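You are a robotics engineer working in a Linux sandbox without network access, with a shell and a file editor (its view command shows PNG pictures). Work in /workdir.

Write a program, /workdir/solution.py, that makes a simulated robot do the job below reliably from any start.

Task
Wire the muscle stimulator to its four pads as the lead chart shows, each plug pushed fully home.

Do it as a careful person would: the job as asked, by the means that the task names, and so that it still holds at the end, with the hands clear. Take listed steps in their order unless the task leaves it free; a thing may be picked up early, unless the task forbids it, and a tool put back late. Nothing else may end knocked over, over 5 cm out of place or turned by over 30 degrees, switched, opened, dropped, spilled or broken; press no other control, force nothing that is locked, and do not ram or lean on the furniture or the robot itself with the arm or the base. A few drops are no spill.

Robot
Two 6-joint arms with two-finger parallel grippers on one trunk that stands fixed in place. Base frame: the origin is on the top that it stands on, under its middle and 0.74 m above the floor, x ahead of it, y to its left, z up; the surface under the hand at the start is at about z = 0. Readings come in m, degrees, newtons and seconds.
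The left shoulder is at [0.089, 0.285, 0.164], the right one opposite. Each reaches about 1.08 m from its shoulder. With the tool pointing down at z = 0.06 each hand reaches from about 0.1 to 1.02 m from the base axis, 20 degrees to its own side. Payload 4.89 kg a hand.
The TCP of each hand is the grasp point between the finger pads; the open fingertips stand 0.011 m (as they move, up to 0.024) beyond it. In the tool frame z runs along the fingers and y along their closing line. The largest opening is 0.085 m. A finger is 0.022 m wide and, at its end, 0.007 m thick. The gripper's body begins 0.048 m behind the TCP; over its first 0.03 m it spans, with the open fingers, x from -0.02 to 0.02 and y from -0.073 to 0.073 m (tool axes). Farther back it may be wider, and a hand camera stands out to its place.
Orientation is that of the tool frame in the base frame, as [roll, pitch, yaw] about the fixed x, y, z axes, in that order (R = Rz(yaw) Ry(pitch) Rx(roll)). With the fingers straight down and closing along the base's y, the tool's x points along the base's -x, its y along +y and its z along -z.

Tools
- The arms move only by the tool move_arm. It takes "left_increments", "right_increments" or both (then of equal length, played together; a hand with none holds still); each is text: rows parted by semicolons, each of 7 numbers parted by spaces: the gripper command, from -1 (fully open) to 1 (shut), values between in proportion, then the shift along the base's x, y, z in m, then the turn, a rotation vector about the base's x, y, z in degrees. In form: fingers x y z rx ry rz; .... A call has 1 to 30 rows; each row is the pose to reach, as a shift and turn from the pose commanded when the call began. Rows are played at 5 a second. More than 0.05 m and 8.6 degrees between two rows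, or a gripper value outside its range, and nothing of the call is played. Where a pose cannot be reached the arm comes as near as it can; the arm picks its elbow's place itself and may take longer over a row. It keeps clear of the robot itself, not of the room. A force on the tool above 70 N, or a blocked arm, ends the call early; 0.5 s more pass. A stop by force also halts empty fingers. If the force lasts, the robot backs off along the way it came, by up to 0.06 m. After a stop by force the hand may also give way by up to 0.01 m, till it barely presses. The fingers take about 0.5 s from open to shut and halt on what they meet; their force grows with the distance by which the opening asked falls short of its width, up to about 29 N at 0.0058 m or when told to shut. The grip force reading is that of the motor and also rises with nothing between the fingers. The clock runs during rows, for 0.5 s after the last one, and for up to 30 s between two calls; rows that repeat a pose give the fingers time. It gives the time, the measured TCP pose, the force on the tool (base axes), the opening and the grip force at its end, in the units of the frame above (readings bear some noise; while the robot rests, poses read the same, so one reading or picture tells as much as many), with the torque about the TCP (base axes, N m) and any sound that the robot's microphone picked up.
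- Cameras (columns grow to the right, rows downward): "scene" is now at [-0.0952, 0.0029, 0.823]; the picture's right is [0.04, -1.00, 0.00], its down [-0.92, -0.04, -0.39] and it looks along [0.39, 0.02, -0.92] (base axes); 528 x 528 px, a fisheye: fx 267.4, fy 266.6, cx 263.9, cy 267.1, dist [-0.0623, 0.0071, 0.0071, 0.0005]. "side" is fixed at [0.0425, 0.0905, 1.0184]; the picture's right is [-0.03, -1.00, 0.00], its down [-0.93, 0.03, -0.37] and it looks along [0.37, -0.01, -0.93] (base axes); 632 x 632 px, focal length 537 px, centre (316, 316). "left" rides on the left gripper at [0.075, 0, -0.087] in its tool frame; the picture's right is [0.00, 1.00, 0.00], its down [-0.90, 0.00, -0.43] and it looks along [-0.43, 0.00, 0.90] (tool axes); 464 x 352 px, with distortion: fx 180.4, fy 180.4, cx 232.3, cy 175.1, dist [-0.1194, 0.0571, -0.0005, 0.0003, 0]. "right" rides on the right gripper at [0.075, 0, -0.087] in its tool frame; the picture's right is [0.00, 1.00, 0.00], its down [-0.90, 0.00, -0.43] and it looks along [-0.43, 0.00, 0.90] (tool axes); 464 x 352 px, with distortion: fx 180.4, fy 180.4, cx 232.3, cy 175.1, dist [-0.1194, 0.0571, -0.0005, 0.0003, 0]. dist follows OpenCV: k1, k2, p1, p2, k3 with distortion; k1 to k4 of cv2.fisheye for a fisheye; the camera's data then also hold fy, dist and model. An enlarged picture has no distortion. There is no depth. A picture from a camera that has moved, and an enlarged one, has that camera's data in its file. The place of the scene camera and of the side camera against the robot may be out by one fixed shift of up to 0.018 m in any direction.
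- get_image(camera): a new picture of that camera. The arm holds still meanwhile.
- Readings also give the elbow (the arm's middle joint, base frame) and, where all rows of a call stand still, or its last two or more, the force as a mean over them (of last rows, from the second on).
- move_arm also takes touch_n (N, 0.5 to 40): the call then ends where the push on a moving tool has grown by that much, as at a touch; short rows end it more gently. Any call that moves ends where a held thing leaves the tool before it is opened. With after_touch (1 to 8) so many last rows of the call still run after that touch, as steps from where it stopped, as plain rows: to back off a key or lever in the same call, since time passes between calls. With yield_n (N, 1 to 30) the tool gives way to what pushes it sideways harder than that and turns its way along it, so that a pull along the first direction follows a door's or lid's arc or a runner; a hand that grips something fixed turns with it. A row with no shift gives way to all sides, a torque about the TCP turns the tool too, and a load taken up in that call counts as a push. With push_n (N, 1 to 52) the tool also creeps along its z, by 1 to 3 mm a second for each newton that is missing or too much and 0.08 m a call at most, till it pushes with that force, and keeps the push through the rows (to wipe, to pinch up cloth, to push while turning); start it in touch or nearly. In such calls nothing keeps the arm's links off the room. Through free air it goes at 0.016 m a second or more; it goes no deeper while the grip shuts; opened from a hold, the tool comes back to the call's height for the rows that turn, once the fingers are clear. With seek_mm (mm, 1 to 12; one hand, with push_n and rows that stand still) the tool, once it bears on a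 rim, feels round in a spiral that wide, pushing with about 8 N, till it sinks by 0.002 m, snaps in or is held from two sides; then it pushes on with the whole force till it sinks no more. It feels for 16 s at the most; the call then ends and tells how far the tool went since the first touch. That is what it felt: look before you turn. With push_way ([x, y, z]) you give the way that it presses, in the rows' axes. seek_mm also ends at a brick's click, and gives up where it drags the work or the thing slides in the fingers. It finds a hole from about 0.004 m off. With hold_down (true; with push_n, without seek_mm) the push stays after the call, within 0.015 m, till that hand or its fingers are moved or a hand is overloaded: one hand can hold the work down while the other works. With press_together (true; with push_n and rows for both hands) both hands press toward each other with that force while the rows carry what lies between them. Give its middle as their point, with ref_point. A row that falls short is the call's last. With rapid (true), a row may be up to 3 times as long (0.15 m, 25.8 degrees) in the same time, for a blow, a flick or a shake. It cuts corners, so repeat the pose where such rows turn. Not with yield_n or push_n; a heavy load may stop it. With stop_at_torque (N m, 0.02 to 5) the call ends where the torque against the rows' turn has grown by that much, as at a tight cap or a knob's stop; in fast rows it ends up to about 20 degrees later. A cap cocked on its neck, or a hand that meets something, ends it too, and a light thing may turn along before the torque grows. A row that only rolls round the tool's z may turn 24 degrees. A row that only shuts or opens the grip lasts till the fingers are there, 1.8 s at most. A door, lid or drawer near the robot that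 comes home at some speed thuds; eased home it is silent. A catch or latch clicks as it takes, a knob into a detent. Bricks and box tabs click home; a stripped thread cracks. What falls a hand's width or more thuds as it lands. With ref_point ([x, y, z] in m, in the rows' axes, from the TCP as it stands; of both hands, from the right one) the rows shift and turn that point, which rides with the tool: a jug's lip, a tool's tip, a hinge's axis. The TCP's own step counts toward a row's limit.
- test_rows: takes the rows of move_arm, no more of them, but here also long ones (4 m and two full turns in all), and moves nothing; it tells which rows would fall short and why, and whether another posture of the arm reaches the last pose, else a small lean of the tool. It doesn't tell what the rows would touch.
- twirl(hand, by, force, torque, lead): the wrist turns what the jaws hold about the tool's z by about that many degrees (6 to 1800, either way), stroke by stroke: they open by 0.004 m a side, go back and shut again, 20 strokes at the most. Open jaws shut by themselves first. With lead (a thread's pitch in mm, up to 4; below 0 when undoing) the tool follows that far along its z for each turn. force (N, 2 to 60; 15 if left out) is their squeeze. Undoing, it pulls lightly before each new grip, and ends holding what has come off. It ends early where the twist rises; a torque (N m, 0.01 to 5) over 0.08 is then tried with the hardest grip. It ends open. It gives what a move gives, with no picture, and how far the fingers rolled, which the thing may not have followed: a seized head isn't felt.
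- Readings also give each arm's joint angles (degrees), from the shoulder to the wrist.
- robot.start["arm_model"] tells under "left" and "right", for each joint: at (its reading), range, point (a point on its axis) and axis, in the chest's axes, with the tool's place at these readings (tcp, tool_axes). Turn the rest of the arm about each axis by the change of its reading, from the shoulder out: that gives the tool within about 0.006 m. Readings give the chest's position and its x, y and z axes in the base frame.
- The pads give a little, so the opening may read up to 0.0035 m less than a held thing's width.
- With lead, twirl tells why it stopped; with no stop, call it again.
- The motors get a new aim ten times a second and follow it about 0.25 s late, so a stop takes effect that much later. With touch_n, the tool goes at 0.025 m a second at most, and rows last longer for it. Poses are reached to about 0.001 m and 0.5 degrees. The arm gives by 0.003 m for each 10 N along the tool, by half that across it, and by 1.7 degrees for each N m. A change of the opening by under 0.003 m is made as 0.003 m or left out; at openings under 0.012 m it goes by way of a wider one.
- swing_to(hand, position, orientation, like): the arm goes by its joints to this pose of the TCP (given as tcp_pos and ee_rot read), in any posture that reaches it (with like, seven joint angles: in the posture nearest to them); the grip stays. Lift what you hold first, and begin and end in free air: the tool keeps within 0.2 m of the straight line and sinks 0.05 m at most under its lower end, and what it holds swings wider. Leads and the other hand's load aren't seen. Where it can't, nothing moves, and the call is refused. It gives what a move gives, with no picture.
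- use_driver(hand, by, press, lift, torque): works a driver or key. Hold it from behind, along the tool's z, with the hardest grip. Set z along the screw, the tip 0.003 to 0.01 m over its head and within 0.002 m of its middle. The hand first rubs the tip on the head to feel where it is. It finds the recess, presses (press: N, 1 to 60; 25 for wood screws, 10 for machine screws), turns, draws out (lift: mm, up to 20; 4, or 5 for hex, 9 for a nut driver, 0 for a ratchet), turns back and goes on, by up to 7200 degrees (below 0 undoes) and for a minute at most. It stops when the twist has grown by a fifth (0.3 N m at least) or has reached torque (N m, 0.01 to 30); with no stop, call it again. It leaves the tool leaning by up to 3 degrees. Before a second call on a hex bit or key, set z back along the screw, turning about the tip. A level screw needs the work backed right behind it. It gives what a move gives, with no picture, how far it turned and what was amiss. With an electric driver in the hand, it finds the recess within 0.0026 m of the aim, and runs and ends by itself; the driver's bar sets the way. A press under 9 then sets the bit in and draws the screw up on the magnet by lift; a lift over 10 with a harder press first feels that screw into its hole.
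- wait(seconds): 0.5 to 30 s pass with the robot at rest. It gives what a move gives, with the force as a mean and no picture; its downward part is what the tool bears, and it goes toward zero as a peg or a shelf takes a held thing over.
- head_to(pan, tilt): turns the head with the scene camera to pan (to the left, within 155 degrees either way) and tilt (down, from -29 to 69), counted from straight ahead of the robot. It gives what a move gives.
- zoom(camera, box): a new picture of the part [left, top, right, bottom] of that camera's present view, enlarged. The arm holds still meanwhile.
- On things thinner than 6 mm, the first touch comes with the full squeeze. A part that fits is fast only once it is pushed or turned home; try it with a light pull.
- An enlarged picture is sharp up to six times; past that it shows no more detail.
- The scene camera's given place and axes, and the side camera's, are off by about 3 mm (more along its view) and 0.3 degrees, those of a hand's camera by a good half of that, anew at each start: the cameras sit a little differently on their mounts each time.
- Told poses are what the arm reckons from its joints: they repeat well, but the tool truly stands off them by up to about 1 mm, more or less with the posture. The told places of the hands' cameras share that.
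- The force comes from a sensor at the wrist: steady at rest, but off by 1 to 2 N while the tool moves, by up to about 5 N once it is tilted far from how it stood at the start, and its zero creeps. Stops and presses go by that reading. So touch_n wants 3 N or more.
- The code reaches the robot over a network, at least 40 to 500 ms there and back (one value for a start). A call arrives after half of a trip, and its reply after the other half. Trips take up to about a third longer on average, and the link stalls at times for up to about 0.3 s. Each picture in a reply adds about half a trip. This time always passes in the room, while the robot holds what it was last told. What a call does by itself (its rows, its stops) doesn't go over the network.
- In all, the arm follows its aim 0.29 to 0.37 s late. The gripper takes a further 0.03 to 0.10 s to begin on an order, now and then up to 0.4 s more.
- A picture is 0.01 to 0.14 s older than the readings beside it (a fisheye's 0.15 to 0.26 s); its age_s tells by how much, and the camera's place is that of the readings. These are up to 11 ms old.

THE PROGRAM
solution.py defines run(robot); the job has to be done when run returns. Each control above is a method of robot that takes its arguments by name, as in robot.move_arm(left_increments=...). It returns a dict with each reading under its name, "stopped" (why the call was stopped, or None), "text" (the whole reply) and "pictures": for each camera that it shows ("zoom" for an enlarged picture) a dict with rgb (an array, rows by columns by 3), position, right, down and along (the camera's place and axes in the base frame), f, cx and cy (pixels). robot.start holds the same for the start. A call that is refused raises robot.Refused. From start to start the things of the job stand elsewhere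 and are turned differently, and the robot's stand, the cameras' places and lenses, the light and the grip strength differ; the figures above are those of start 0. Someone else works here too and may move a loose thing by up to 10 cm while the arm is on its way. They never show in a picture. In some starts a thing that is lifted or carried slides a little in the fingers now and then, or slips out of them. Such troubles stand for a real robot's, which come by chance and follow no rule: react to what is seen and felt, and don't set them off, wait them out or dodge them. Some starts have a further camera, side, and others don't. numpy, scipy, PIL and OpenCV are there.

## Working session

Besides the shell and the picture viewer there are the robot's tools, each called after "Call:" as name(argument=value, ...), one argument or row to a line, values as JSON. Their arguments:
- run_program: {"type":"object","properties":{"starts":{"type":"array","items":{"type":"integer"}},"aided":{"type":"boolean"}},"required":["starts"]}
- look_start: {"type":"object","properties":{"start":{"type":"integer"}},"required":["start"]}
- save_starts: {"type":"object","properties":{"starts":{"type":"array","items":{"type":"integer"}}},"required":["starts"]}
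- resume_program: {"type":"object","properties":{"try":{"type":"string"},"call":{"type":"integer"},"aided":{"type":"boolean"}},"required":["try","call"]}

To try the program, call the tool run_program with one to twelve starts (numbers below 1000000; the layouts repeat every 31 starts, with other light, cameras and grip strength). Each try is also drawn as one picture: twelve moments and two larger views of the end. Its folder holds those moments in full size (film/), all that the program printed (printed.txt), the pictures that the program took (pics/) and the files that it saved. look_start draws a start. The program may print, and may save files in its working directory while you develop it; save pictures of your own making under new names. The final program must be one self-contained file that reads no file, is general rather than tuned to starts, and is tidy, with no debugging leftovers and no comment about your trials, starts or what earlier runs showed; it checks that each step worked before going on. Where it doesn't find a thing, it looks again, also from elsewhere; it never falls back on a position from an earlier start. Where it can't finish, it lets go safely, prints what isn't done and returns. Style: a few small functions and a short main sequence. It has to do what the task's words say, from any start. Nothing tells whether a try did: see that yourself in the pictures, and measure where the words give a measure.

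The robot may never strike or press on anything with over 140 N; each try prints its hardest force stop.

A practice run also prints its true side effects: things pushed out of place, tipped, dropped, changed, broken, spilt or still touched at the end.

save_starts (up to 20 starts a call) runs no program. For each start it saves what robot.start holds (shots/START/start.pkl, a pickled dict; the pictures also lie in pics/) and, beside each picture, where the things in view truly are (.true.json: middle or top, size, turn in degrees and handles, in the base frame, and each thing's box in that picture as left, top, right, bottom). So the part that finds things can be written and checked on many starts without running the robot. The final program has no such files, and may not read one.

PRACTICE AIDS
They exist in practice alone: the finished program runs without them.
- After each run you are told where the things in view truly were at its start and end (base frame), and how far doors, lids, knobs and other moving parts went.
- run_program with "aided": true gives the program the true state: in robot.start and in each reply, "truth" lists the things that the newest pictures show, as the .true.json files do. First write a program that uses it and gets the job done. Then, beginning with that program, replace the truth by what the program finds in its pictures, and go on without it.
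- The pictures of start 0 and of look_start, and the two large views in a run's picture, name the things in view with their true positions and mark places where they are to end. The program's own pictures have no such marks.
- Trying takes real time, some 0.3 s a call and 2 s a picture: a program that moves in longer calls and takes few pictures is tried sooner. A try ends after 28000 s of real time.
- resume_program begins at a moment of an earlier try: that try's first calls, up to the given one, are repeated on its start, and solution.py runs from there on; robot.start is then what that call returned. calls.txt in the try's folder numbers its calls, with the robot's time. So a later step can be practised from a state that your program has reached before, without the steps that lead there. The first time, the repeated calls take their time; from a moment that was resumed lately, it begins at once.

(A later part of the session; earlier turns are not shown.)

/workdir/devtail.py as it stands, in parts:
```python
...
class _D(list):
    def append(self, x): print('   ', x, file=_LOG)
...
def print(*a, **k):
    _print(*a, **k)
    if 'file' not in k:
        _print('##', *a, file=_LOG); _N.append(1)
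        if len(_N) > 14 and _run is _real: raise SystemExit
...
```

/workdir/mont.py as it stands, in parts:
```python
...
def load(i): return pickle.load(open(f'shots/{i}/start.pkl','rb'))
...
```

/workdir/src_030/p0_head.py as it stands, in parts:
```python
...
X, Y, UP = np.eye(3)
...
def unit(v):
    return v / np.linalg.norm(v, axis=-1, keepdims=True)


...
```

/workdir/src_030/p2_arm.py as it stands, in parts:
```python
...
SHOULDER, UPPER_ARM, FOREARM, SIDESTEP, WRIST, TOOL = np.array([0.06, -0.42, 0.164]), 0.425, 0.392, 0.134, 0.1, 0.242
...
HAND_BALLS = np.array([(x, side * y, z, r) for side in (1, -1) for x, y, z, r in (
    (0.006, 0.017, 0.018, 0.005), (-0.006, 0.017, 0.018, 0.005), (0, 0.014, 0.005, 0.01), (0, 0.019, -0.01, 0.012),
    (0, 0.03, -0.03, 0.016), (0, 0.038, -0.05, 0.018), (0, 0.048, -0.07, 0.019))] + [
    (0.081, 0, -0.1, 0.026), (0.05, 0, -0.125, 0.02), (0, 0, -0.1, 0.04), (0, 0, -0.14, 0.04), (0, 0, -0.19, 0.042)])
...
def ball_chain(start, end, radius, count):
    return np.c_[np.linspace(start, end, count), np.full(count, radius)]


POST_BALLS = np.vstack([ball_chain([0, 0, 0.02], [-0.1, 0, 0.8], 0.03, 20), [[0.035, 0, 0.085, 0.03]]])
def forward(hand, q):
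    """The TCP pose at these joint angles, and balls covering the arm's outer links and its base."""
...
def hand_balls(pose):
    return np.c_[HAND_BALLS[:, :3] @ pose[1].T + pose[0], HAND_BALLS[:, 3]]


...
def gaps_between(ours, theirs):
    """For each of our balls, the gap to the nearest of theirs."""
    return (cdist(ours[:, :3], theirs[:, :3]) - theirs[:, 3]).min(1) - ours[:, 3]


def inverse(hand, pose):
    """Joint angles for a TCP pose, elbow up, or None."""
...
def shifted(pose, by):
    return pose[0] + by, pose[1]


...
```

```bash
cd /workdir && cat t11.py; cat tv.py tv1.py ed.py; cat /tmp/c.py; python - <<'E'
import pickle
for s in (0,6):
    d=pickle.load(open(f'runs/031_start{s}/data.pkl','rb'))
    print(len(d))
    from collections import Counter
    print(Counter((x['kind'], x['text'].split(':')[-1][:50].split(';')[0]) for x in d))
    print(d[0]['text']); print(d[5]['text'])
E
```

```text
import re, pickle
def rows_text(start, poses, g):
    return '; '.join(' '.join(f'{n:.5f}' for n in [g, *(p - start[0]), *Rotation.from_matrix(R @ start[1].T).as_rotvec(degrees=True)]) for p, R in poses)

def trial(robot):
    arms = {hand: Arm(robot, hand) for hand in MIRROR}
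    clear_the_view(arms)
    rng, data = np.random.default_rng(int(abs(robot.start['right_tcp_pos'][0]) * 1e4)), []
    def goto(hand, *poses, opening=0.012):
        a = arms[hand]; a.opening = opening
        for pose in poses:
            a.play(swung(hand, a.q, inverse(hand, pose), 0.045))
    def probe(kind, hand, begin, step, n):
        a = arms[hand]
        poses = [shifted(begin, k * step) for k in range(n)]
        poses = list(takewhile(lambda p: inverse(hand, p) is not None, poses))
        if len(poses) < 3: return
        way = [forward(hand, q)[0] for q in np.linspace(a.q, inverse(hand, begin), 6)[1:-1]]
        try:
            out = robot.test_rows(**{f'{hand}_increments': rows_text(a.told, way + poses, 1 - a.opening / 0.0425)})
        except robot.Refused as r:
            print(kind, r); return
        data.append(dict(kind=kind, hand=hand, poses=poses, skip=len(way), text=out['text'], other=arms[OTHER[hand]].q, opening=a.opening))
        pickle.dump(data, open('data.pkl', 'wb'))
    down = tool_axes(X, -UP, 0)
    def entry(): return tool_axes(heading(rng.uniform(-10, 10)), turn(X, rng.uniform(-55, 55)) @ -UP, rng.uniform(-20, 20))
    goto('left', (np.array([0.42, 0.42, 0.35]), down))
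    for _ in range(130):
        probe('own', 'left', (np.array([0.38, rng.uniform(0.3, 0.6), rng.choice([0.055, rng.uniform(0.03, 0.2)])]), entry()), -0.015 * X, 18)
    goto('left', forward('left', PARK)[0], (np.array([0.25, 0.1, 0.4]), tool_axes(heading(-90), -UP, 0)), opening=0.026)
    for _ in range(50):
        a, R = rng.uniform(-10, 110), tool_axes(heading(rng.uniform(-180, 180)), -UP, rng.choice([0, 7, -12, 20, 48]))
        probe('post', 'left', (0.26 * heading(a) + [0, 0, rng.choice([0.025, 0.045, 0.11])], R), -0.015 * heading(a), 17)
    goto('left', forward('left', PARK)[0])
    goto('right', (np.array([0.4, 0.1, 0.45]), down), (np.array([0.42, 0.35, 0.32]), down))
    for _ in range(60):
        R = tool_axes(heading(rng.uniform(-10, 10)), turn(X, rng.uniform(-10, 55)) @ -UP, rng.uniform(-20, 20))
        probe('other', 'right', (np.array([0.38, rng.uniform(0.3, 0.52), rng.choice([0.055, rng.uniform(0.03, 0.2)])]), R), -0.015 * X, 18)
    goto('right', (np.array([0.4, 0.0, 0.45]), down), forward('right', PARK)[0])
    for R in (tool_axes(X, turn(X, -25) @ -UP, -5), tool_axes(X, -UP, 7)):
        goto('left', (np.array([0.35, 0.45, 0.35]), R), (np.array([0.29, 0.47, 0.2]), R))
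        goto('right', (np.array([0.4, -0.2, 0.45]), down), (np.array([0.45, 0.0, 0.4]), down))
        for _ in range(45):
            R2 = turn(heading(rng.uniform(-30, 100)), rng.uniform(15, 68)) @ tool_axes(heading(rng.choice([-90, 0, 90, 180])), -UP, 0)
            way = unit(np.array([-rng.uniform(0, 0.6), 1, -rng.uniform(0, 0.3)]))
            probe('hands', 'right', (np.array([rng.uniform(0.3, 0.38), 0.47, 0.25]) - 0.26 * way, R2), 0.015 * way, 22)
        goto('right', (np.array([0.4, -0.2, 0.45]), down))
    print(len(data))
import pickle,time,glob
exec(''.join(open(f).read() for f in sorted(glob.glob('src/p[0-8]*.py'))))
np.set_printoptions(precision=1,suppress=True,linewidth=200)
def P(run,n): return pickle.load(open(f'runs/{run}/{n}.pkl','rb'))
def survey_data(i):
    D=[P(f'012_start{i}',f's{k}') for k in (0,1,2,3)]; T={}
    for d in D:
        for t in d['truth']: T[(t['name'],tuple(t['centre']))]=t
    return [d['pic'] for d in D[1:]],list(T.values())
def show(ims,cols,name='v/m.png'):
    ims=[np.uint8(np.clip(i,0,255)) for i in ims]; ims=[np.dstack([i]*3) if i.ndim==2 else i for i in ims]
    H=max(i.shape[0] for i in ims);W=max(i.shape[1] for i in ims)
    ims=[cv2.copyMakeBorder(i,0,H-i.shape[0]+2,0,W-i.shape[1]+2,0) for i in ims]
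    while len(ims)%cols: ims.append(ims[0]*0)
    cv2.imwrite(name,np.vstack([np.hstack(ims[i:i+cols]) for i in range(0,len(ims),cols)])[...,::-1])
def vis(V): return np.exp(V)*150-12
def Z(run,n): return P(run,f'z{n:03d}')
def scene_of(run,n,seated={}):
    from tv1 import FakeHead,mkleads
    leads=mkleads()
    for l in leads: l.seated={e:None for e in seated.get(l.colour,())}; l.gaps={e:0 for e in l.seated}
    chart=[z for z in (Z(run,k) for k in range(1,6)) if z['who'].startswith('look<look_at_chart')][-1]['pic']
    import re
    m=re.search(r"'shift', array\(\[(.*?)\]",open(f'runs/{run}/log.txt').read()); sh=np.array(eval('['+m.group(1)+']')) if m else 0
    pics=[dict(p,position=p['position']+sh) for p in (Z(run,n+k)['pic'] for k in range(3))]; chart=dict(chart,position=chart['position']+sh)
    return survey(FakeHead(pics,chart),fake_arms(),leads),pics
def gaps(scene,hand,pose):
    q=inverse(hand,pose)
    if q is None: return None
    (_, links, base), tool = forward(hand, q), hand_balls(pose); balls = np.vstack([tool, links])
    g=[scene.wall - 0.005 - (balls[:, 1] + balls[:, 3]).max(), np.subtract(*np.vstack([tool[~FINGER_BALLS], links])[:, 2:].T).min() + 0.01]
    for tree, top in scene.obstacles: g.append((np.hypot(tree.query(balls[:, :2])[0], np.maximum(balls[:, 2] - top, 0)) - balls[:, 3]).min())
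    for ours, theirs, kept in ((balls[:len(tool) + 6], base, 0.036), (tool, links[-9:], 0.03),(tool, links[8:14], 0.03), (balls, scene.arms[OTHER[hand]].balls, 0.028),(balls,POST_BALLS,0)):
        g.append((cdist(ours[:, :3], theirs[:, :3]) - ours[:, 3:] - theirs[:, 3]).min() - kept)
    return np.round(q).astype(int).tolist(),np.round(np.array(g)*1e3).astype(int).tolist()
def tcp(z,h='right'): return np.array(z['read'][h+'_tcp_pos']),Rotation.from_euler('xyz',z['read'][h+'_ee_rot'],degrees=True).as_matrix()

class FakeArm(Arm):
    def __init__(s,hand): s.hand=hand; s.taken_at=None; s.opening=GAPE; s.force=np.zeros(3); s.rows=0; s.set(forward(hand,PARK)[0])
    def set(s,pose): s.pose=s.told=pose; s.q=inverse(s.hand,pose); s.balls=arm_balls(s.hand,s.q)
    def play(s,poses,**o):
        s.rows+=len(poses); s.set(poses[-1]); s.force=np.array([0,0,o.get('push_n',0.)]); return True
def fake_arms(): return {h:FakeArm(h) for h in MIRROR}
check_seats=lambda *a: None
from tv import *
import tv
import sys
def draw(scene,pics,z=0.004):
    step=0.002; xy=grid((0,-0.5),(0.66,1.0),step); im=np.ascontiguousarray(np.uint8(np.clip(vis(top_view(pics,at_height(xy,z)))*1.1,0,255))[::-1,::-1])
    def px(p): return (int(round((1.0-p[1])/step)),int(round((0.66-p[0])/step)))
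    for p in scene.clutter: cv2.circle(im,px(p),0,(255,0,255),-1)
    cv2.line(im,px((0,scene.wall)),px((0.66,scene.wall)),(255,0,255),1)
    for c in HUES:
        for p in scene.cords[c]: cv2.line(im,px(p[:3]-0.004*heading(p[3])),px(p[:3]+0.004*heading(p[3])),(0,0,0),1)
        for p in scene.plugs[c]: cv2.circle(im,px(p),5,(255,255,255),1); cv2.line(im,px(p),px(p[:3]+0.035*heading(p[3])),(0,255,255),1)
    for pose,box in ((scene.poses['pad'],BOARD),(scene.poses['output'],CASE)):
        cv2.polylines(im,[np.int32([px(placed(pose,[u,v,0])) for u,v in ((box[0],box[2]),(box[1],box[2]),(box[1],box[3]),(box[0],box[3]))])],True,(255,128,0),1)
    return im
class FakeHead(Head):
    def __init__(s,pics,chart=None): s.pics=list(pics); s.chart=chart; s.first=None
    def look_over(s,*a): return s.pics.pop(0)
    def behind_chart(s,xy): return np.zeros(xy.shape[:-1],bool) if s.chart is None else Head.behind_chart(s,xy)
def mkleads(): return [Lead('red',0,'C',2),Lead('blue',1,'B',1),Lead('yellow',2,'D',3),Lead('green',3,'A',0)]
def chartpic(pics):
    for p in pics:
        try: find_bars(p); return p
        except Trouble: pass
if __name__=='__main__':
    ims=[]
    for i in map(int,sys.argv[1:]):
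        pics,T=survey_data(i); t0=time.time(); sc=survey(FakeHead(pics,chartpic(pics)),fake_arms(),mkleads()); ims.append(draw(sc,pics)); print(i,round(time.time()-t0,1),round(sc.wall,3),[len(sc.cords[c]) for c in HUES],[len(sc.plugs[c]) for c in HUES])
    show(ims,2)
def edit(name, *pairs):
    s=open(f'src/{name}').read()
    for a,b in pairs:
        assert s.count(a)==1,(name,a[:60],s.count(a))
        s=s.replace(a,b)
    open(f'src/{name}','w').write(s)
def between(name,a,b,new):
    s=open(f'src/{name}').read(); i=s.index(a); j=s.index(b,i) if b else len(s)
    open(f'src/{name}','w').write(s[:i]+new+s[j:])
import sys; sys.path.insert(0,'/workdir')
from tv1 import *
def rp(p,e): return np.array(p),Rotation.from_euler('xyz',e,degrees=True).as_matrix()
def selfgaps(hand,pose,other=None):
    q=inverse(hand,pose); (_,links,base),tool=forward(hand,q),hand_balls(pose); balls=np.vstack([tool,links])
    out={}
    for name,a,b in (('tool-base',tool,base),('wrist-base',links[:6],base),('fore-base',links[6:14],base),('tool-fore',tool,links[8:14]),('tool-upper',tool,links[14:]),('wrist-upper',links[:6],links[17:]),('post',balls,POST_BALLS))+((('other',np.vstack([balls,base]),other),) if other is not None else ()):
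        D=cdist(a[:,:3],b[:,:3])-a[:,3:]-b[:,3]; out[name]=(round(D.min()*1e3),*map(int,np.unravel_index(D.argmin(),D.shape)))
    return q.round().tolist(),out
if __name__=='__main__':
  print(selfgaps('left',rp([0.2243,0.4803,0.0991],[175,10,-6])))
  print(selfgaps('left',rp([0.2243,0.4803,0.058],[175,10,-6])))
  L=arm_balls('left',inverse('left',rp([0.2944,0.7497,0.0284],[180,0,106])))
  print(selfgaps('right',rp([0.3173,0.3874,0.1867],[-130,0,-6]),L))
  print(selfgaps('right',rp([0.3173,0.3874,0.115],[-130,0,-6]),L))
  print(selfgaps('left',rp([0.2498,0.473,0.1162],[125,3,0])))
  print(selfgaps('left',rp([0.2498,0.473,0.048],[125,3,0])))
  print(selfgaps('left',rp([0.24,0.473,0.1162],[125,3,0])))
139
Counter({('own', " the arm would meet the robot's body"): 86, ('post', " the arm would meet the robot's body"): 22, ('own', 'every row is in reach'): 12, ('own', ' joint 6 at its end (1 is at the shoulder)'): 11, ('post', ' joint 6 at its end (1 is at the shoulder)'): 8})
left hand would fall short: row 17, 18, 19, 20, 21, 22 (row 17: the arm would meet the robot's body; short by 0.004 m and 0.0 degrees; no clear posture reaches the last pose from here; it does with the tool turned by [-14.0, -3.0, -5.0] degrees about the base axes)
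left hand would fall short: row 13, 14, 15 (row 13: the arm would meet the robot's body; short by 0.004 m and 0.0 degrees; no clear posture reaches the last pose from here; it does with the tool turned by [15.0, -1.0, -2.0] degrees about the base axes)
137
Counter({('own', " the arm would meet the robot's body"): 83, ('post', " the arm would meet the robot's body"): 21, ('post', ' joint 6 at its end (1 is at the shoulder)'): 16, ('own', ' joint 6 at its end (1 is at the shoulder)'): 9, ('own', 'every row is in reach'): 6, ('post', 'every row is in reach'): 2})
left hand would fall short: row 11 (row 11: the arm would meet the robot's body; short by 0.018 m and 0.0 degrees; no clear posture reaches the last pose from here; it does with the tool turned by [11.0, -8.0, -6.0] degrees about the base axes)
left hand would fall short: row 14, 15, 16, 17, 18, 19, 20, 21, 22 (row 14: the arm would meet the robot's body; short by 0.008 m and 0.0 degrees; no clear posture reaches the last pose from here)
```

```bash
cd /workdir && cat > ko.py <<'E'
from tv1 import *
import re
def data():
    out=[]
    for s in (0,6):
        for d in pickle.load(open(f'runs/031_start{s}/data.pkl','rb')):
            m=re.search(r"row (\d+): the arm would meet the robot's body; short by ([\d.]+) m and ([\d.]+)",d['text'])
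            if not m: continue
            k=int(m.group(1))-1-d['skip']; short=float(m.group(2))
            if k<1 or short>0.02 or float(m.group(3))>0.5: continue
            way=unit(d['poses'][1][0]-d['poses'][0][0])
            pose=shifted(d['poses'][k],-short*way)
            if inverse(d['hand'],pose) is None: continue
            out.append((d['kind'],d['hand'],pose,d['opening']))
    return out
if __name__=='__main__':
  D=data(); print(len(D))
  for kind,hand,pose,op in D:
    q=inverse(hand,pose); (_,links,base),tool=forward(hand,q),hand_balls(pose); balls=np.vstack([tool,links])
    o=[]
    for name,a,b in (('tb',tool,base),('wb',links[:6],base),('fb',links[6:14],base),('tf',tool,links[8:14]),('tu',tool,links[14:]),('wu',links[:6],links[17:]),('post',balls,POST_BALLS)):
        G=cdist(a[:,:3],b[:,:3])-a[:,3:]-b[:,3]
        if G.min()<0.06: o.append(f'{name} {G.min()*1e3:.0f} {tuple(map(int,np.unravel_index(G.argmin(),G.shape)))}')
    print(kind,(pose[0]*1e3).round().astype(int),q.round().astype(int),' | '.join(o))
E
python ko.py | awk 'NR%2==1'
```

```text
190
own [295 565  32] [-63 -18 159 145  87 117] wb 36 (5, 4) | fb 35 (0, 4) | wu 44 (2, 5)
own [223 390  56] [-37 -39 156 102  93 146] tb 35 (6, 8) | wb 51 (5, 4) | fb 50 (0, 4) | post 17 (35, 12)
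own [162 556  31] [-76 -25 159 122 106 111] wb 35 (5, 4) | fb 34 (0, 4) | wu 44 (2, 5)
own [193 472  90] [-66 -24 146  87  98 106] tb 26 (5, 7)
own [323 578  55] [-72 -24 159 142  74 112] wb 35 (5, 4) | fb 34 (0, 4) | wu 44 (2, 5)
own [243 401  44] [-45 -40 159 106  88 127] tb 28 (6, 8) | wb 33 (5, 4) | fb 33 (0, 4) | wu 46 (2, 5) | post 1 (35, 11)
own [368 486  63] [-20  -4 159 178 113 156] wb 38 (5, 4) | fb 38 (0, 4) | wu 42 (2, 5)
own [131 530  55] [-88 -19 151  99 106  93] tb 27 (1, 1)
own [214 524  55] [-88 -22 151  98  86  98] tb 30 (6, 8)
own [344 521  55] [-27  -4 160 175 114 146] wb 36 (5, 4) | fb 35 (0, 4) | wu 40 (2, 5)
own [241 487 105] [-63 -45 151  98  91 111] tb 32 (6, 8) | post 11 (35, 10)
own [233 529 134] [-61 -64 157 112  99 114] tb 43 (6, 7) | wb 42 (5, 4) | fb 41 (0, 4) | wu 56 (2, 5) | post -81 (35, 8)
own [363 322  55] [-36 -22 159 131  60 146] wb 35 (5, 4) | fb 35 (0, 4) | wu 44 (2, 5)
own [374 515  55] [-22   4 159 188 115 141] wb 43 (5, 4) | fb 42 (0, 4) | wu 44 (2, 5)
own [268 580 189] [-47 -50 158 144 112 131] wb 34 (5, 4) | fb 33 (0, 4) | wu 48 (2, 5) | post -45 (35, 10)
own [300 361 124] [-51 -49 150  87  68 126] tb 40 (5, 8) | post -43 (35, 10)
own [264 503  55] [-76 -37 157 107  80  99] tb 28 (6, 8) | wb 48 (5, 4) | fb 47 (0, 4) | wu 59 (2, 5)
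own [201 517  55] [-75 -35 156 106  95  97] tb 28 (6, 7) | wb 55 (5, 4) | fb 55 (0, 4)
own [249 315  55] [-34 -29 154  98  76 134] tb 40 (6, 8) | post 59 (35, 12)
own [290 389  93] [-57 -36 151  89  71 127] tb 36 (5, 8) | post 45 (35, 12)
own [216 464  55] [-58 -31 154 102  96 124] tb 34 (6, 8)
own [294 336  55] [-53 -23 156  96  65 117] tb 34 (6, 8) | wb 57 (5, 4) | fb 57 (0, 4)
own [216 462  66] [-57 -34 153 100  96 131] tb 34 (6, 8) | post 52 (35, 12)
own [326 591 144] [-36 -19 159 174 118 127] wb 35 (5, 4) | fb 35 (0, 4) | wu 43 (2, 5)
own [309 383  55] [-40 -36 159 119  77 135] wb 34 (5, 4) | fb 33 (0, 4) | wu 46 (2, 5) | post 23 (35, 12)
own [371 381  55] [-26 -19 159 152  81 164] wb 35 (5, 4) | fb 35 (0, 4) | wu 43 (2, 5)
own [221 300  90] [-26 -32 149  87  79 137] tb 29 (5, 8)
own [313 596  55] [-31  10 159 189 129 149] wb 45 (5, 4) | fb 44 (0, 4) | wu 44 (2, 5)
own [352 501  55] [-16   3 159 182 123 164] wb 41 (5, 4) | fb 41 (0, 4) | wu 42 (2, 5)
own [255 476  77] [-64 -50 157 104  86 126] tb 27 (6, 8) | wb 44 (5, 4) | fb 44 (0, 4) | wu 58 (2, 5) | post -7 (35, 10)
own [301 559  55] [-72 -29 159 133  78 106] wb 34 (5, 4) | fb 33 (0, 4) | wu 44 (2, 5)
own [284 544  85] [-31 -19 159 153 121 141] wb 34 (5, 4) | fb 34 (0, 4) | wu 43 (2, 5)
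own [266 501  44] [-81 -29 156 105  76  98] tb 26 (6, 8) | wb 52 (5, 4) | fb 52 (0, 4)
own [314 343 134] [-49 -58 153  89  64 139] tb 40 (16, 8) | post -73 (35, 9)
own [239 475  55] [-63 -38 156 106  90 116] tb 31 (6, 8) | wb 49 (5, 4) | fb 48 (0, 4) | post 53 (35, 11)
own [356 485  55] [ -1  26 159 206 143 166] wb 48 (5, 3) | fb 47 (0, 3) | wu 43 (2, 5)
own [323 522  55] [-11  13 159 183 140 165] wb 45 (5, 4) | fb 45 (0, 4) | wu 43 (2, 5)
own [180 530 130] [-87 -38 144  84  95  90] tb 26 (4, 7)
own [277 400 200] [-66 -32 135  59  73 108] tb 17 (1, 8) | tu 50 (1, 8)
own [221 458 149] [-49 -61 149  92  99 141] tb 34 (6, 8) | post -74 (35, 9)
own [328 501  55] [-16  -1 160 172 124 164] wb 36 (5, 4) | fb 36 (0, 4) | wu 39 (2, 5)
own [261 459  55] [-78 -16 150  93  77 106] tb 24 (6, 8)
post [ 66  83 110] [ 72  -9 134 117  99 132] post -19 (14, 4)
post [-25  71 110] [ 77 -14 140 127  83 104] post -9 (13, 4)
post [71 24 45] [ 69   3 137 140  90  47] post -22 (12, 20)
post [ 52  12 110] [ 72  -4 131 127  90  51] post -26 (7, 20)
post [-33 118  45] [ 69  13 127  94  75  14] post -5 (17, 3)
post [72 11 45] [ 69   5 135 140  90  47] post -14 (11, 20)
post [89 13 45] [ 63   4 135 136  84  63] post -16 (14, 3)
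own [344 464 154] [-28 -43 158 146 100 139] wb 34 (5, 4) | fb 34 (0, 4) | wu 48 (2, 5) | post 43 (35, 11)
own [298 448  55] [-78 -26 155  96  67 100] tb 18 (6, 8) | wb 58 (5, 4) | fb 57 (0, 4)
own [247 580  55] [-43 -12 159 153 121 143] wb 37 (5, 4) | fb 36 (0, 4) | wu 43 (2, 5)
own [210 558 128] [-97 -41 145  86  83  76] tb 26 (5, 8)
own [240 525  53] [-99  -9 149  91  76  91] tb 26 (6, 8)
own [253 355 116] [-44 -33 145  81  79 122] tb 22 (4, 8) | post 36 (35, 12)
own [136 523  86] [-100  -11  143   82  100   85] tb 26 (4, 6)
own [330 387  31] [-30 -20 159 140  83 148] wb 36 (5, 4) | fb 36 (0, 4) | wu 45 (2, 5)
own [296 352  98] [-54 -31 150  85  67 119] tb 37 (5, 8)
own [283 598  55] [-35   4 159 177 129 147] wb 41 (5, 4) | fb 41 (0, 4) | wu 42 (2, 5)
own [294 510  55] [-62 -34 159 126  83 114] wb 35 (5, 4) | fb 34 (0, 4) | wu 46 (2, 5)
own [239 430 154] [-36 -68 152  98  99 136] tb 35 (6, 8) | post 22 (35, 8)
own [179 560  55] [-101  -25  152   99   88   82] tb 31 (6, 7)
own [356 574  55] [-30   9 159 194 119 148] wb 46 (5, 4) | fb 45 (0, 4) | wu 45 (2, 5)
own [372 372  55] [-32 -22 159 145  72 145] wb 36 (5, 4) | fb 35 (0, 4) | wu 44 (2, 5)
own [207 450  55] [-60 -18 149  95  95 108] tb 32 (6, 7)
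own [228 526 162] [-88 -13 133  66  83  87] tb 24 (1, 8)
own [323 510  55] [-42 -22 159 149  96 127] wb 35 (5, 4) | fb 34 (0, 4) | wu 43 (2, 5)
own [267 317 189] [-55 -43 140  58  67 115] tb 13 (8, 8) | tu 53 (4, 8) | post -6 (35, 11)
own [276 343  55] [-48 -28 155  97  71 118] tb 28 (6, 8) | wb 60 (5, 4) | fb 59 (0, 4)
own [241 478  55] [-68 -33 154 103  87 115] tb 30 (6, 8)
own [349 466  55] [-71 -27 159 115  59 119] wb 34 (5, 4) | fb 34 (0, 4) | wu 45 (2, 5)
own [254 356  98] [-51 -16 145  79  77 114] tb 19 (4, 8)
own [259 524  55] [-49 -29 159 133 103 123] wb 34 (5, 4) | fb 34 (0, 4) | wu 45 (2, 5)
own [252 440  55] [-75  -6 148  89  79 102] tb 26 (6, 8)
own [271 456  55] [-70 -25 153  99  77 102] tb 26 (6, 8)
own [246 451  73] [-67 -27 150  92  84 118] tb 27 (6, 8)
own [242 451  94] [-62 -36 149  91  87 124] tb 28 (6, 8)
own [269 541  55] [-60 -31 159 132  93 125] wb 35 (5, 4) | fb 34 (0, 4) | wu 46 (2, 5)
own [271 440  97] [-67 -40 150  89  77 118] tb 21 (6, 8) | post 59 (35, 11)
own [173 589 105] [-112  -33  146   88   82   70] tb 28 (5, 8)
own [275 441  55] [-79  -8 150  90  72  99] tb 21 (6, 8)
own [250 571  55] [-42 -14 159 151 120 146] wb 36 (5, 4) | fb 36 (0, 4) | wu 43 (2, 5)
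own [323 502 139] [-62 -57 156 116  75 110] wb 49 (5, 4) | fb 49 (0, 4) | post -46 (35, 9)
own [253 312  55] [-43 -16 152  92  72 128] tb 38 (6, 8)
own [195 588 127] [-94 -58 153 102  87  85] tb 30 (6, 8) | post 59 (33, 9)
own [296 470  55] [-48 -34 159 127  88 141] wb 34 (5, 4) | fb 34 (0, 4) | wu 46 (2, 5) | post 38 (35, 12)
own [333 537  55] [-54 -22 159 149  86 119] wb 35 (5, 4) | fb 35 (0, 4) | wu 44 (2, 5)
own [239 466  55] [-66 -30 153 101  87 121] tb 30 (6, 8)
own [357 306  55] [-51 -14 159 109  46 120] wb 35 (5, 4) | fb 35 (0, 4) | wu 42 (2, 5)
own [273 426 151] [-66 -35 141  74  76 107] tb 17 (1, 8)
post [ 49   4 110] [ 78  -4 134 139  98  45] post -23 (7, 20)
post [151  98 110] [  7 -37 159 106  44  69] tb 56 (6, 8) | wb 34 (5, 4) | fb 33 (0, 4) | wu 46 (2, 5)
post [ 50  28 110] [ 72  -6 133 127  90  51] post -19 (7, 20)
post [ 52  14 110] [ 52   9 120  90  60  31] post -25 (8, 20)
post [85 42 25] [ 61   3 142 144  83  79] post -13 (14, 3)
```

```bash
cd /workdir && cat > ko2.py <<'E'
from ko import *
np.set_printoptions(precision=4,suppress=True,linewidth=200)
D=[d for d in data() if inverse(d[1],d[2])[2]<158 and d[0]=='own']
Q=[inverse(d[1],d[2]) for d in D]
def base_of(q,s0,s1,r,r2):
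    pan=np.radians(q[0]); side=np.array([-np.sin(pan),np.cos(pan),0])
    b=np.vstack([ball_chain(SHOULDER*[1,1,0],SHOULDER-0.1*UP,0.075+r2,2),ball_chain(SHOULDER-0.06*UP,SHOULDER+0.02*UP,0.06+r2,3),ball_chain(SHOULDER+s0*side,SHOULDER+s1*side,r,5)])
    return b*[1,-1,1,1]
H0=np.array([(0.006,0.012,0.018,0.005),(0.004,0.014,0.005,0.01),(0.004,0.019,-0.01,0.012),(0.004,0.03,-0.03,0.016),(0.004,0.038,-0.05,0.018),(0.004,0.048,-0.07,0.019)])
def model(p):
    H=H0+p[:24].reshape(6,4)
    return np.vstack([H*[a,b,1,1] for a in (1,-1) for b in (1,-1)]+[HAND_BALLS[14:]]),p[24:]+[0.05,0.155,0.058,0,0.03]
def res(p):
    H,(s0,s1,r,r2,m)=model(p); out=[]
    for d,q in zip(D,Q):
        pose=d[2]; T=np.c_[H[:,:3]@pose[1].T+pose[0],H[:,3]]
        out.append(gaps_between(T,base_of(q,s0,s1,r,r2)).min()-m)
    return np.array(out)
print(len(D),res(np.zeros(29))*1e3)
r=least_squares(lambda p:np.r_[res(p)/0.001,p[:24]/0.004,p[24:]/0.01],np.zeros(29),loss='soft_l1',x_scale=0.003,diff_step=None)
print(model(r.x)[0][:6],model(r.x)[1]); print((res(r.x)*1e3).round())
E
python ko2.py
```

```text
99 [ -5.0807   1.2441  -4.4751  -1.3396  -6.9367   3.0264   0.8499  17.2406  -0.7008  19.9964   0.9739  11.0427  -4.1553   0.1915   5.5922  -2.6656  -1.7376  -1.8635  10.8873   5.9497   1.785    2.0952
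  -9.7121   1.9716 -15.8169   0.6763   0.3591   1.323    2.2665  31.9611  -4.5687   9.3983  -5.4419   0.3112  -5.9705  -8.4896  -5.1628  -8.4779   9.7617  -3.3935  -1.09   -13.6694  -4.3682 -13.4316
   1.4154  -4.9393  -8.0523  -0.641  -14.6698  -4.5059 -14.6566  -4.4896  -2.4357  -5.7903 -11.0509  66.2917  -5.1574 -10.9259 -14.2216   3.1967 -20.7286   2.0792   2.0524 -11.3478  -0.162   -6.2265
  -0.3096  -5.7226  -3.3012 -20.021   10.5731  -5.1504  -1.8393  -1.6246 -14.1522  -5.7457  -5.3802  -5.5189  -5.683   -5.8902  -0.6631  -4.3075  -4.9371  -7.0411 -12.6195  10.8271  -2.9216 -11.3007
  -9.5058  30.664  -11.7404   4.0205   1.1078  -0.373   -5.0434  -2.1802  -9.0621 -11.8152   0.038 ]
[[ 0.0061  0.0093  0.0137 -0.0064]
 [ 0.0003  0.0107  0.0034 -0.0007]
 [-0.      0.0182 -0.0108 -0.0003]
 [ 0.0032  0.0263 -0.033   0.0008]
 [ 0.0006  0.0284 -0.0575  0.0103]
 [ 0.0058  0.0499 -0.0725  0.0012]] [ 0.0521  0.1319  0.0668 -0.0006  0.0381]
[ -1.  -4.  -2.   0.  -2.   2.   4.  27.  -0.  23.   1.   9.  -4.   2.   3.   1.   0.  -3.  12.   2.   2.   2.  -1.   0.  -5.   1.  -0.  -0.   2.  31.  -2.   1.   0.  -1.  -2.  -1.   0.  -1.   2.
   2.  -1.  -4.  -1.  -1.   1.   1.  -0.  -1.  -2.   2.  -1.   0.  -2.   0.   0.  67.  -2.  -1.  -1.   3. -22.   1.   1.  -6.  -1.   1.  -0.   0.   0.  -2.   9.  -1.   0.   2.  -1.   1.   1.   1.
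  -2.  -0.   1.   0.   1.   0.  -2.   2.  -0.  -1.  -4.  36.  -2.   2.   1.  -1.  -6.   1. -10.  -0.  -1.]
```

```bash
cd /workdir && cat > ko3.py <<'E'
from ko2 import *
E
sed -i 's/^print(len(D),res/if __name__=="__main__": print(len(D),res/' ko2.py && cat > ko3.py <<'E'
from ko import *
np.set_printoptions(precision=4,suppress=True,linewidth=200)
D=[d for d in data() if inverse(d[1],d[2])[2]<158 and d[0]=='own']
Q=[inverse(d[1],d[2]) for d in D]
# the shoulder's outer end in the tool frame
rows=[]
for d,q in zip(D,Q):
    pan=np.radians(q[0]); side=np.array([-np.sin(pan),np.cos(pan),0]); m=np.array([1,-1,1])
    c=((SHOULDER+0.138*side)*m-d[2][0])@d[2][1]; s=(side*m)@d[2][1]
    (_,links,base),tool=forward('left',q),hand_balls(d[2]); 
    rows.append((c,s,gaps_between(np.vstack([tool,links]),POST_BALLS).min(),q))
rows.sort(key=lambda r:r[0][2])
for c,s,g,q in rows: print((c*1e3).round(),round(np.hypot(*c[:2])*1e3),s.round(2),round(g*1e3),q.round())
E
python ko3.py
```

```text
[-95. 156. -92.] 183 [0.91 0.34 0.25] -46 [-62. -57. 156. 116.  75. 110.]
[-116.   80.  -91.] 141 [0.81 0.37 0.46] 111 [-54. -25. 157.  96.  63. 114.]
[ 18. 152. -91.] 153 [ 1.   -0.08 -0.01] 108 [-93. -41. 158. 110.  91.  85.]
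[-42. 159. -90.] 164 [ 0.9   0.41 -0.15] -81 [-61. -64. 157. 112.  99. 114.]
[ 36. 149. -89.] 153 [ 0.93 -0.35  0.14] 158 [-105.  -39.  158.  109.   82.   70.]
[-138.   43.  -87.] 144 [0.66 0.61 0.44] 3 [-47. -39. 156.  97.  64. 133.]
[-85. 107. -86.] 137 [0.9  0.2  0.38] 123 [-70. -31. 157.  97.  68. 102.]
[-119.   79.  -83.] 142 [0.81 0.4  0.43] 119 [-53. -23. 156.  96.  65. 117.]
[-47. 146. -83.] 153 [0.97 0.15 0.18] 97 [-76. -37. 157. 107.  80.  99.]
[-140.   28.  -82.] 142 [0.62 0.65 0.45] -45 [-51. -49. 155.  95.  63. 136.]
[-54. 142. -81.] 152 [0.96 0.13 0.24] 146 [-81. -29. 156. 105.  76.  98.]
[-88. 111. -80.] 141 [0.81 0.58 0.07] -7 [-64. -50. 157. 104.  86. 126.]
[-63. 136. -79.] 150 [0.9  0.44 0.  ] 53 [-63. -38. 156. 106.  90. 116.]
[-85. 110. -79.] 139 [0.91 0.16 0.39] 169 [-78. -26. 155.  96.  67. 100.]
[-120.   75.  -78.] 142 [0.8  0.44 0.41] 101 [-44. -23. 155.  96.  66. 119.]
[-54. 153. -78.] 163 [ 0.91  0.4  -0.05] -11 [-66. -54. 156. 109.  93. 114.]
[-46. 181. -78.] 187 [ 0.91  0.38 -0.14] -94 [-61. -69. 154. 114.  98. 113.]
[-100.   93.  -78.] 137 [0.85 0.44 0.3 ] 92 [-65. -33. 156.  98.  73. 117.]
[-88. 110. -77.] 141 [0.8  0.6  0.04] -27 [-51. -46. 156. 103.  88. 127.]
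[-17. 168. -75.] 169 [ 0.55  0.63 -0.55] 56 [-34. -75. 151.  91. 124. 139.]
[  0. 154. -75.] 154 [ 0.99  0.12 -0.09] 105 [-75. -35. 156. 106.  95.  97.]
[-107.   88.  -74.] 139 [ 0.56  0.83 -0.05] 17 [-37. -39. 156. 102.  93. 146.]
[-109.   87.  -73.] 139 [0.83 0.45 0.33] 74 [-48. -28. 155.  97.  71. 118.]
[-94.  97. -73.] 135 [0.82 0.55 0.16] 18 [-46. -37. 156. 100.  81. 124.]
[-40. 149. -72.] 154 [ 0.95 -0.07  0.31] 158 [-85. -28. 155. 102.  72.  86.]
[-20. 154. -72.] 155 [0.99 0.07 0.07] 114 [-79. -34. 155. 106.  86.  94.]
[ -1. 162. -68.] 162 [ 0.81  0.45 -0.39] -82 [-60. -64. 153.  98. 113. 119.]
[ -5. 153. -68.] 153 [ 0.94 -0.23  0.25] 210 [-110.  -29.  154.  102.   76.   77.]
[-84. 114. -68.] 142 [0.92 0.27 0.29] 150 [-73. -28. 154.  98.  73. 107.]
[-100.  194.  -67.] 218 [0.9  0.42 0.07] 1 [-72. -54. 150. 118.  86. 115.]
[-124.   69.  -66.] 142 [0.69 0.68 0.24] 59 [-34. -29. 154.  98.  76. 134.]
[-67. 134. -64.] 150 [0.91 0.42 0.05] 105 [-68. -33. 154. 103.  87. 115.]
[-139.    9.  -64.] 139 [0.58 0.68 0.45] -73 [-49. -58. 153.  89.  64. 139.]
[-67. 136. -63.] 152 [ 0.82  0.56 -0.1 ] 78 [-58. -31. 154. 102.  96. 124.]
[-66. 133. -60.] 149 [0.95 0.23 0.2 ] 113 [-84. -35. 153. 100.  78. 103.]
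[-25. 152. -58.] 154 [ 0.99 -0.02  0.17] 159 [-85. -28. 153. 102.  80.  89.]
[-80. 123. -57.] 147 [0.85 0.52 0.05] 112 [-66. -30. 153. 101.  87. 121.]
[-77. 127. -57.] 148 [ 0.75  0.65 -0.11] 52 [-57. -34. 153. 100.  96. 131.]
[-66. 134. -55.] 149 [0.96 0.2  0.22] 157 [-70. -25. 153.  99.  77. 102.]
[  6. 153. -55.] 153 [ 1.   -0.08  0.05] 59 [-94. -58. 153. 102.  87.  85.]
[-123.   61.  -53.] 137 [0.74 0.59 0.32] 145 [-43. -16. 152.  92.  72. 128.]
[-93. 100. -53.] 136 [0.76 0.65 0.05] 60 [-38. -29. 153.  97.  87. 130.]
[-123.   58.  -52.] 136 [0.84 0.24 0.49] 124 [-77. -32. 150.  81.  61. 106.]
[-80. 124. -52.] 147 [ 0.69  0.71 -0.15] 22 [-36. -68. 152.  98.  99. 136.]
[ 51. 157. -49.] 165 [ 0.96  0.05 -0.28] 221 [-88. -19. 151.  99. 106.  93.]
[-88. 104. -47.] 136 [0.89 0.42 0.2 ] 120 [-50. -22. 152.  94.  79. 115.]
[ 16. 151. -45.] 152 [ 0.99 -0.13  0.04] 205 [-101.  -25.  152.   99.   88.   82.]
[-104.   79.  -45.] 131 [0.86 0.42 0.3 ] 223 [-51.  -8. 151.  89.  72. 116.]
[-120.   57.  -44.] 133 [0.76 0.57 0.32] 45 [-57. -36. 151.  89.  71. 127.]
[-124.   53.  -44.] 135 [0.8  0.45 0.4 ] 68 [-54. -31. 150.  85.  67. 119.]
[-126.   44.  -44.] 134 [0.75 0.55 0.37] -43 [-51. -49. 150.  87.  68. 126.]
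[-88.  99. -43.] 133 [0.9  0.37 0.23] 184 [-60. -17. 151.  92.  77. 113.]
[-62. 134. -43.] 148 [0.96 0.13 0.23] 219 [-88. -19. 151.  96.  77.  98.]
[-95.  84. -42.] 126 [0.85 0.47 0.23] 160 [-42. -14. 151.  90.  77. 119.]
[-124.   44.  -40.] 132 [0.82 0.37 0.44] 129 [-57. -23. 149.  80.  64. 115.]
[-57. 134. -40.] 146 [0.96 0.01 0.28] 259 [-96. -14. 150.  93.  74.  91.]
[-47. 142. -40.] 150 [ 0.93  0.36 -0.02] 11 [-63. -45. 151.  98.  91. 111.]
[-79. 111. -40.] 137 [0.94 0.15 0.3 ] 294 [-79.  -8. 150.  90.  72.  99.]
[-31. 146. -39.] 150 [0.99 0.14 0.07] 200 [-88. -22. 151.  98.  86.  98.]
[ 47. 143. -39.] 150 [ 0.98 -0.01 -0.2 ] 236 [-96. -18. 150.  95. 102.  90.]
[-77. 116. -38.] 139 [0.94 0.26 0.23] 239 [-78. -16. 150.  93.  77. 106.]
[-113.   60.  -37.] 128 [0.86 0.31 0.4 ] 120 [-52. -23. 149.  81.  66. 110.]
[-92.  85. -35.] 126 [0.87 0.45 0.22] 59 [-67. -40. 150.  89.  77. 118.]
[-23. 146. -30.] 147 [ 0.95  0.31 -0.09] 175 [-60. -18. 149.  95.  95. 108.]
[-52. 133. -29.] 143 [0.97 0.01 0.25] 295 [-99.  -9. 149.  91.  76.  91.]
[-78. 110. -29.] 135 [0.88 0.47 0.1 ] 133 [-67. -27. 150.  92.  84. 118.]
[-79. 113. -29.] 138 [ 0.63  0.76 -0.15] -74 [-49. -61. 149.  92.  99. 141.]
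[-45. 137. -29.] 144 [ 0.96 -0.07  0.26] 296 [-101.   -9.  149.   91.   75.   86.]
[-110.   52.  -26.] 121 [0.67 0.72 0.19] 61 [-26. -32. 149.  87.  79. 137.]
[-62. 123. -24.] 138 [0.97 0.1  0.24] 56 [-91. -53. 148.  90.  76.  96.]
[-57. 143. -23.] 154 [ 0.92  0.4  -0.  ] -88 [-60. -67. 148.  96.  90. 114.]
[-79. 105. -22.] 132 [0.83 0.56 0.05] 61 [-62. -36. 149.  91.  87. 124.]
[-38. 136. -21.] 142 [0.97 0.23 0.05] 170 [-66. -21. 148.  93.  87. 103.]
[-64. 118. -19.] 135 [0.96 0.2  0.19] 298 [-75.  -6. 148.  89.  79. 102.]
[-116.   98.  -19.] 151 [0.86 0.43 0.28] -81 [-60. -63. 147.  91.  74. 117.]
[ 56. 131. -18.] 142 [ 0.98 -0.08 -0.18] 301 [-92.  -7. 147.  90. 100.  85.]
[-67. 116. -15.] 134 [ 0.79  0.61 -0.06] -54 [-46. -65. 148.  90.  93. 128.]
[ 12. 137. -15.] 138 [ 0.99  0.08 -0.09] 285 [-79.  -9. 147.  90.  95.  95.]
[-97.  61. -13.] 115 [0.87 0.42 0.27] -47 [-60. -54. 147.  80.  74. 116.]
[ 18. 131.  -7.] 133 [ 0.93 -0.34  0.14] 205 [-112.  -33.  146.   88.   82.   70.]
[  3. 132.  -6.] 132 [ 0.95  0.27 -0.14] 153 [-66. -24. 146.  87.  98. 106.]
[-26. 130.  -5.] 132 [0.98 0.22 0.  ] 301 [-71.  -5. 146.  88.  90. 103.]
[-93.  66.  -1.] 114 [0.83 0.53 0.19] 36 [-44. -33. 145.  81.  79. 122.]
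[  4. 127.   0.] 127 [ 0.96 -0.24  0.13] 121 [-97. -41. 145.  86.  83.  76.]
[-89.  67.   1.] 112 [0.89 0.4  0.23] 161 [-51. -16. 145.  79.  77. 114.]
[-95. -31.   3.] 100 [0.84 0.39 0.39] -6 [-55. -43. 140.  58.  67. 115.]
[ 14. 161.   4.] 162 [ 0.88  0.39 -0.29] -59 [-61. -59. 143.  88. 107. 114.]
[-73.  95.  10.] 120 [ 0.77  0.64 -0.  ] 41 [-55. -35. 144.  84.  90. 130.]
[ 24. 120.  10.] 123 [ 1.    0.   -0.08] 102 [-87. -38. 144.  84.  95.  90.]
[ 58. 112.  11.] 126 [ 0.98 -0.09 -0.17] 285 [-100.  -11.  143.   82.  100.   85.]
[-46. 106.  21.] 115 [0.97 0.23 0.09] 283 [-70.  -6. 143.  81.  85. 103.]
[-84.  61.  23.] 104 [0.93 0.29 0.24] 83 [-66. -35. 141.  74.  76. 107.]
[-96.  28.  25.] 100 [0.9  0.33 0.3 ] 21 [-70. -48. 140.  68.  72. 110.]
[84. 68. 37.] 108 [ 0.96 -0.06 -0.26] 195 [-88. -23. 138.  70. 105.  86.]
[-67.  83.  40.] 106 [0.78 0.63 0.01] -60 [-50. -53. 140.  77.  89. 129.]
[-98.  27.  45.] 102 [0.35 0.94 0.04] 110 [-15. -41. 139.  76.  88. 160.]
[-91.  -2.  50.] 91 [0.91 0.29 0.3 ] 102 [-66. -32. 135.  59.  73. 108.]
[-83.  54.  56.] 98 [0.85 0.5  0.16] 126 [-57. -24. 137.  72.  81. 121.]
[-34.  70.  85.] 77 [ 0.99 -0.06  0.13] 260 [-88. -13. 133.  66.  83.  87.]
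```

```bash
cd /workdir && cat > ko4.py <<'E'
from ko import *
np.set_printoptions(precision=4,suppress=True,linewidth=200)
D=[d for d in data() if inverse(d[1],d[2])[2]<157.5 and d[0]=='own']
Q=[inverse(d[1],d[2]) for d in D]
def res(p,H):
    out=[]
    for d,q in zip(D,Q):
        pan=np.radians(q[0]); side=np.array([-np.sin(pan),np.cos(pan),0]); pose=d[2]
        b=ball_chain(SHOULDER+0.05*side,SHOULDER+p[0]*side,p[1],4)*[1,-1,1,1]
        T=np.c_[H[:,:3]@pose[1].T+pose[0],H[:,3]]
        out.append(gaps_between(T,b).min())
    return np.array(out)
for H in (HAND_BALLS,):
    r=least_squares(lambda p:res(p,H)/0.002,[0.13,0.09],loss='cauchy',x_scale=0.003)
    print(r.x); e=res(r.x,H)*1e3
    for k in np.argsort(e):
        d,q=D[k],Q[k]; pan=np.radians(q[0]); side=np.array([-np.sin(pan),np.cos(pan),0])
        if e[k]<-2 or e[k]>2: print(round(e[k]),((((SHOULDER+0.138*side)*[1,-1,1]-d[2][0])@d[2][1])*1e3).round(),q.round())
E
python ko4.py
```

```text
[0.1356 0.0894]
-26 [84. 68. 37.] [-88. -23. 138.  70. 105.  86.]
-8 [-17. 168. -75.] [-34. -75. 151.  91. 124. 139.]
-5 [ 24. 120.  10.] [-87. -38. 144.  84.  95.  90.]
-5 [  3. 132.  -6.] [-66. -24. 146.  87.  98. 106.]
-5 [ 58. 112.  11.] [-100.  -11.  143.   82.  100.   85.]
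-5 [ 47. 143. -39.] [-96. -18. 150.  95. 102.  90.]
-5 [ -1. 162. -68.] [-60. -64. 153.  98. 113. 119.]
-5 [-34.  70.  85.] [-88. -13. 133.  66.  83.  87.]
-4 [  4. 127.   0.] [-97. -41. 145.  86.  83.  76.]
-3 [ 12. 137. -15.] [-79.  -9. 147.  90.  95.  95.]
-3 [ 18. 131.  -7.] [-112.  -33.  146.   88.   82.   70.]
-3 [-95. -31.   3.] [-55. -43. 140.  58.  67. 115.]
-3 [-84.  61.  23.] [-66. -35. 141.  74.  76. 107.]
-2 [-89.  67.   1.] [-51. -16. 145.  79.  77. 114.]
-2 [  0. 154. -75.] [-75. -35. 156. 106.  95.  97.]
-2 [ 56. 131. -18.] [-92.  -7. 147.  90. 100.  85.]
-2 [-46. 106.  21.] [-70.  -6. 143.  81.  85. 103.]
-2 [ -5. 153. -68.] [-110.  -29.  154.  102.   76.   77.]
-2 [-26. 130.  -5.] [-71.  -5. 146.  88.  90. 103.]
-2 [-95.  84. -42.] [-42. -14. 151.  90.  77. 119.]
-2 [  6. 153. -55.] [-94. -58. 153. 102.  87.  85.]
2 [-62. 134. -43.] [-88. -19. 151.  96.  77.  98.]
2 [-79. 113. -29.] [-49. -61. 149.  92.  99. 141.]
2 [-77. 127. -57.] [-57. -34. 153. 100.  96. 131.]
3 [-67. 136. -63.] [-58. -31. 154. 102.  96. 124.]
3 [-80. 123. -57.] [-66. -30. 153. 101.  87. 121.]
3 [-98.  27.  45.] [-15. -41. 139.  76.  88. 160.]
3 [-80. 124. -52.] [-36. -68. 152.  98.  99. 136.]
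4 [-100.   93.  -78.] [-65. -33. 156.  98.  73. 117.]
4 [ 51. 157. -49.] [-88. -19. 151.  99. 106.  93.]
5 [-104.   79.  -45.] [-51.  -8. 151.  89.  72. 116.]
7 [-107.   88.  -74.] [-37. -39. 156. 102.  93. 146.]
7 [-110.   52.  -26.] [-26. -32. 149.  87.  79. 137.]
9 [-109.   87.  -73.] [-48. -28. 155.  97.  71. 118.]
11 [-54. 153. -78.] [-66. -54. 156. 109.  93. 114.]
11 [-113.   60.  -37.] [-52. -23. 149.  81.  66. 110.]
12 [-42. 159. -90.] [-61. -64. 157. 112.  99. 114.]
12 [-57. 143. -23.] [-60. -67. 148.  96.  90. 114.]
13 [-116.   80.  -91.] [-54. -25. 157.  96.  63. 114.]
15 [-120.   75.  -78.] [-44. -23. 155.  96.  66. 119.]
15 [-119.   79.  -83.] [-53. -23. 156.  96.  65. 117.]
15 [-140.   28.  -82.] [-51. -49. 155.  95.  63. 136.]
16 [-139.    9.  -64.] [-49. -58. 153.  89.  64. 139.]
16 [-123.   58.  -52.] [-77. -32. 150.  81.  61. 106.]
16 [-120.   57.  -44.] [-57. -36. 151.  89.  71. 127.]
16 [-124.   44.  -40.] [-57. -23. 149.  80.  64. 115.]
16 [-138.   43.  -87.] [-47. -39. 156.  97.  64. 133.]
16 [-123.   61.  -53.] [-43. -16. 152.  92.  72. 128.]
17 [-126.   44.  -44.] [-51. -49. 150.  87.  68. 126.]
17 [-124.   69.  -66.] [-34. -29. 154.  98.  76. 134.]
17 [-124.   53.  -44.] [-54. -31. 150.  85.  67. 119.]
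20 [ 14. 161.   4.] [-61. -59. 143.  88. 107. 114.]
28 [-116.   98.  -19.] [-60. -63. 147.  91.  74. 117.]
32 [-46. 181. -78.] [-61. -69. 154. 114.  98. 113.]
38 [-95. 156. -92.] [-62. -57. 156. 116.  75. 110.]
69 [-100.  194.  -67.] [-72. -54. 150. 118.  86. 115.]
```

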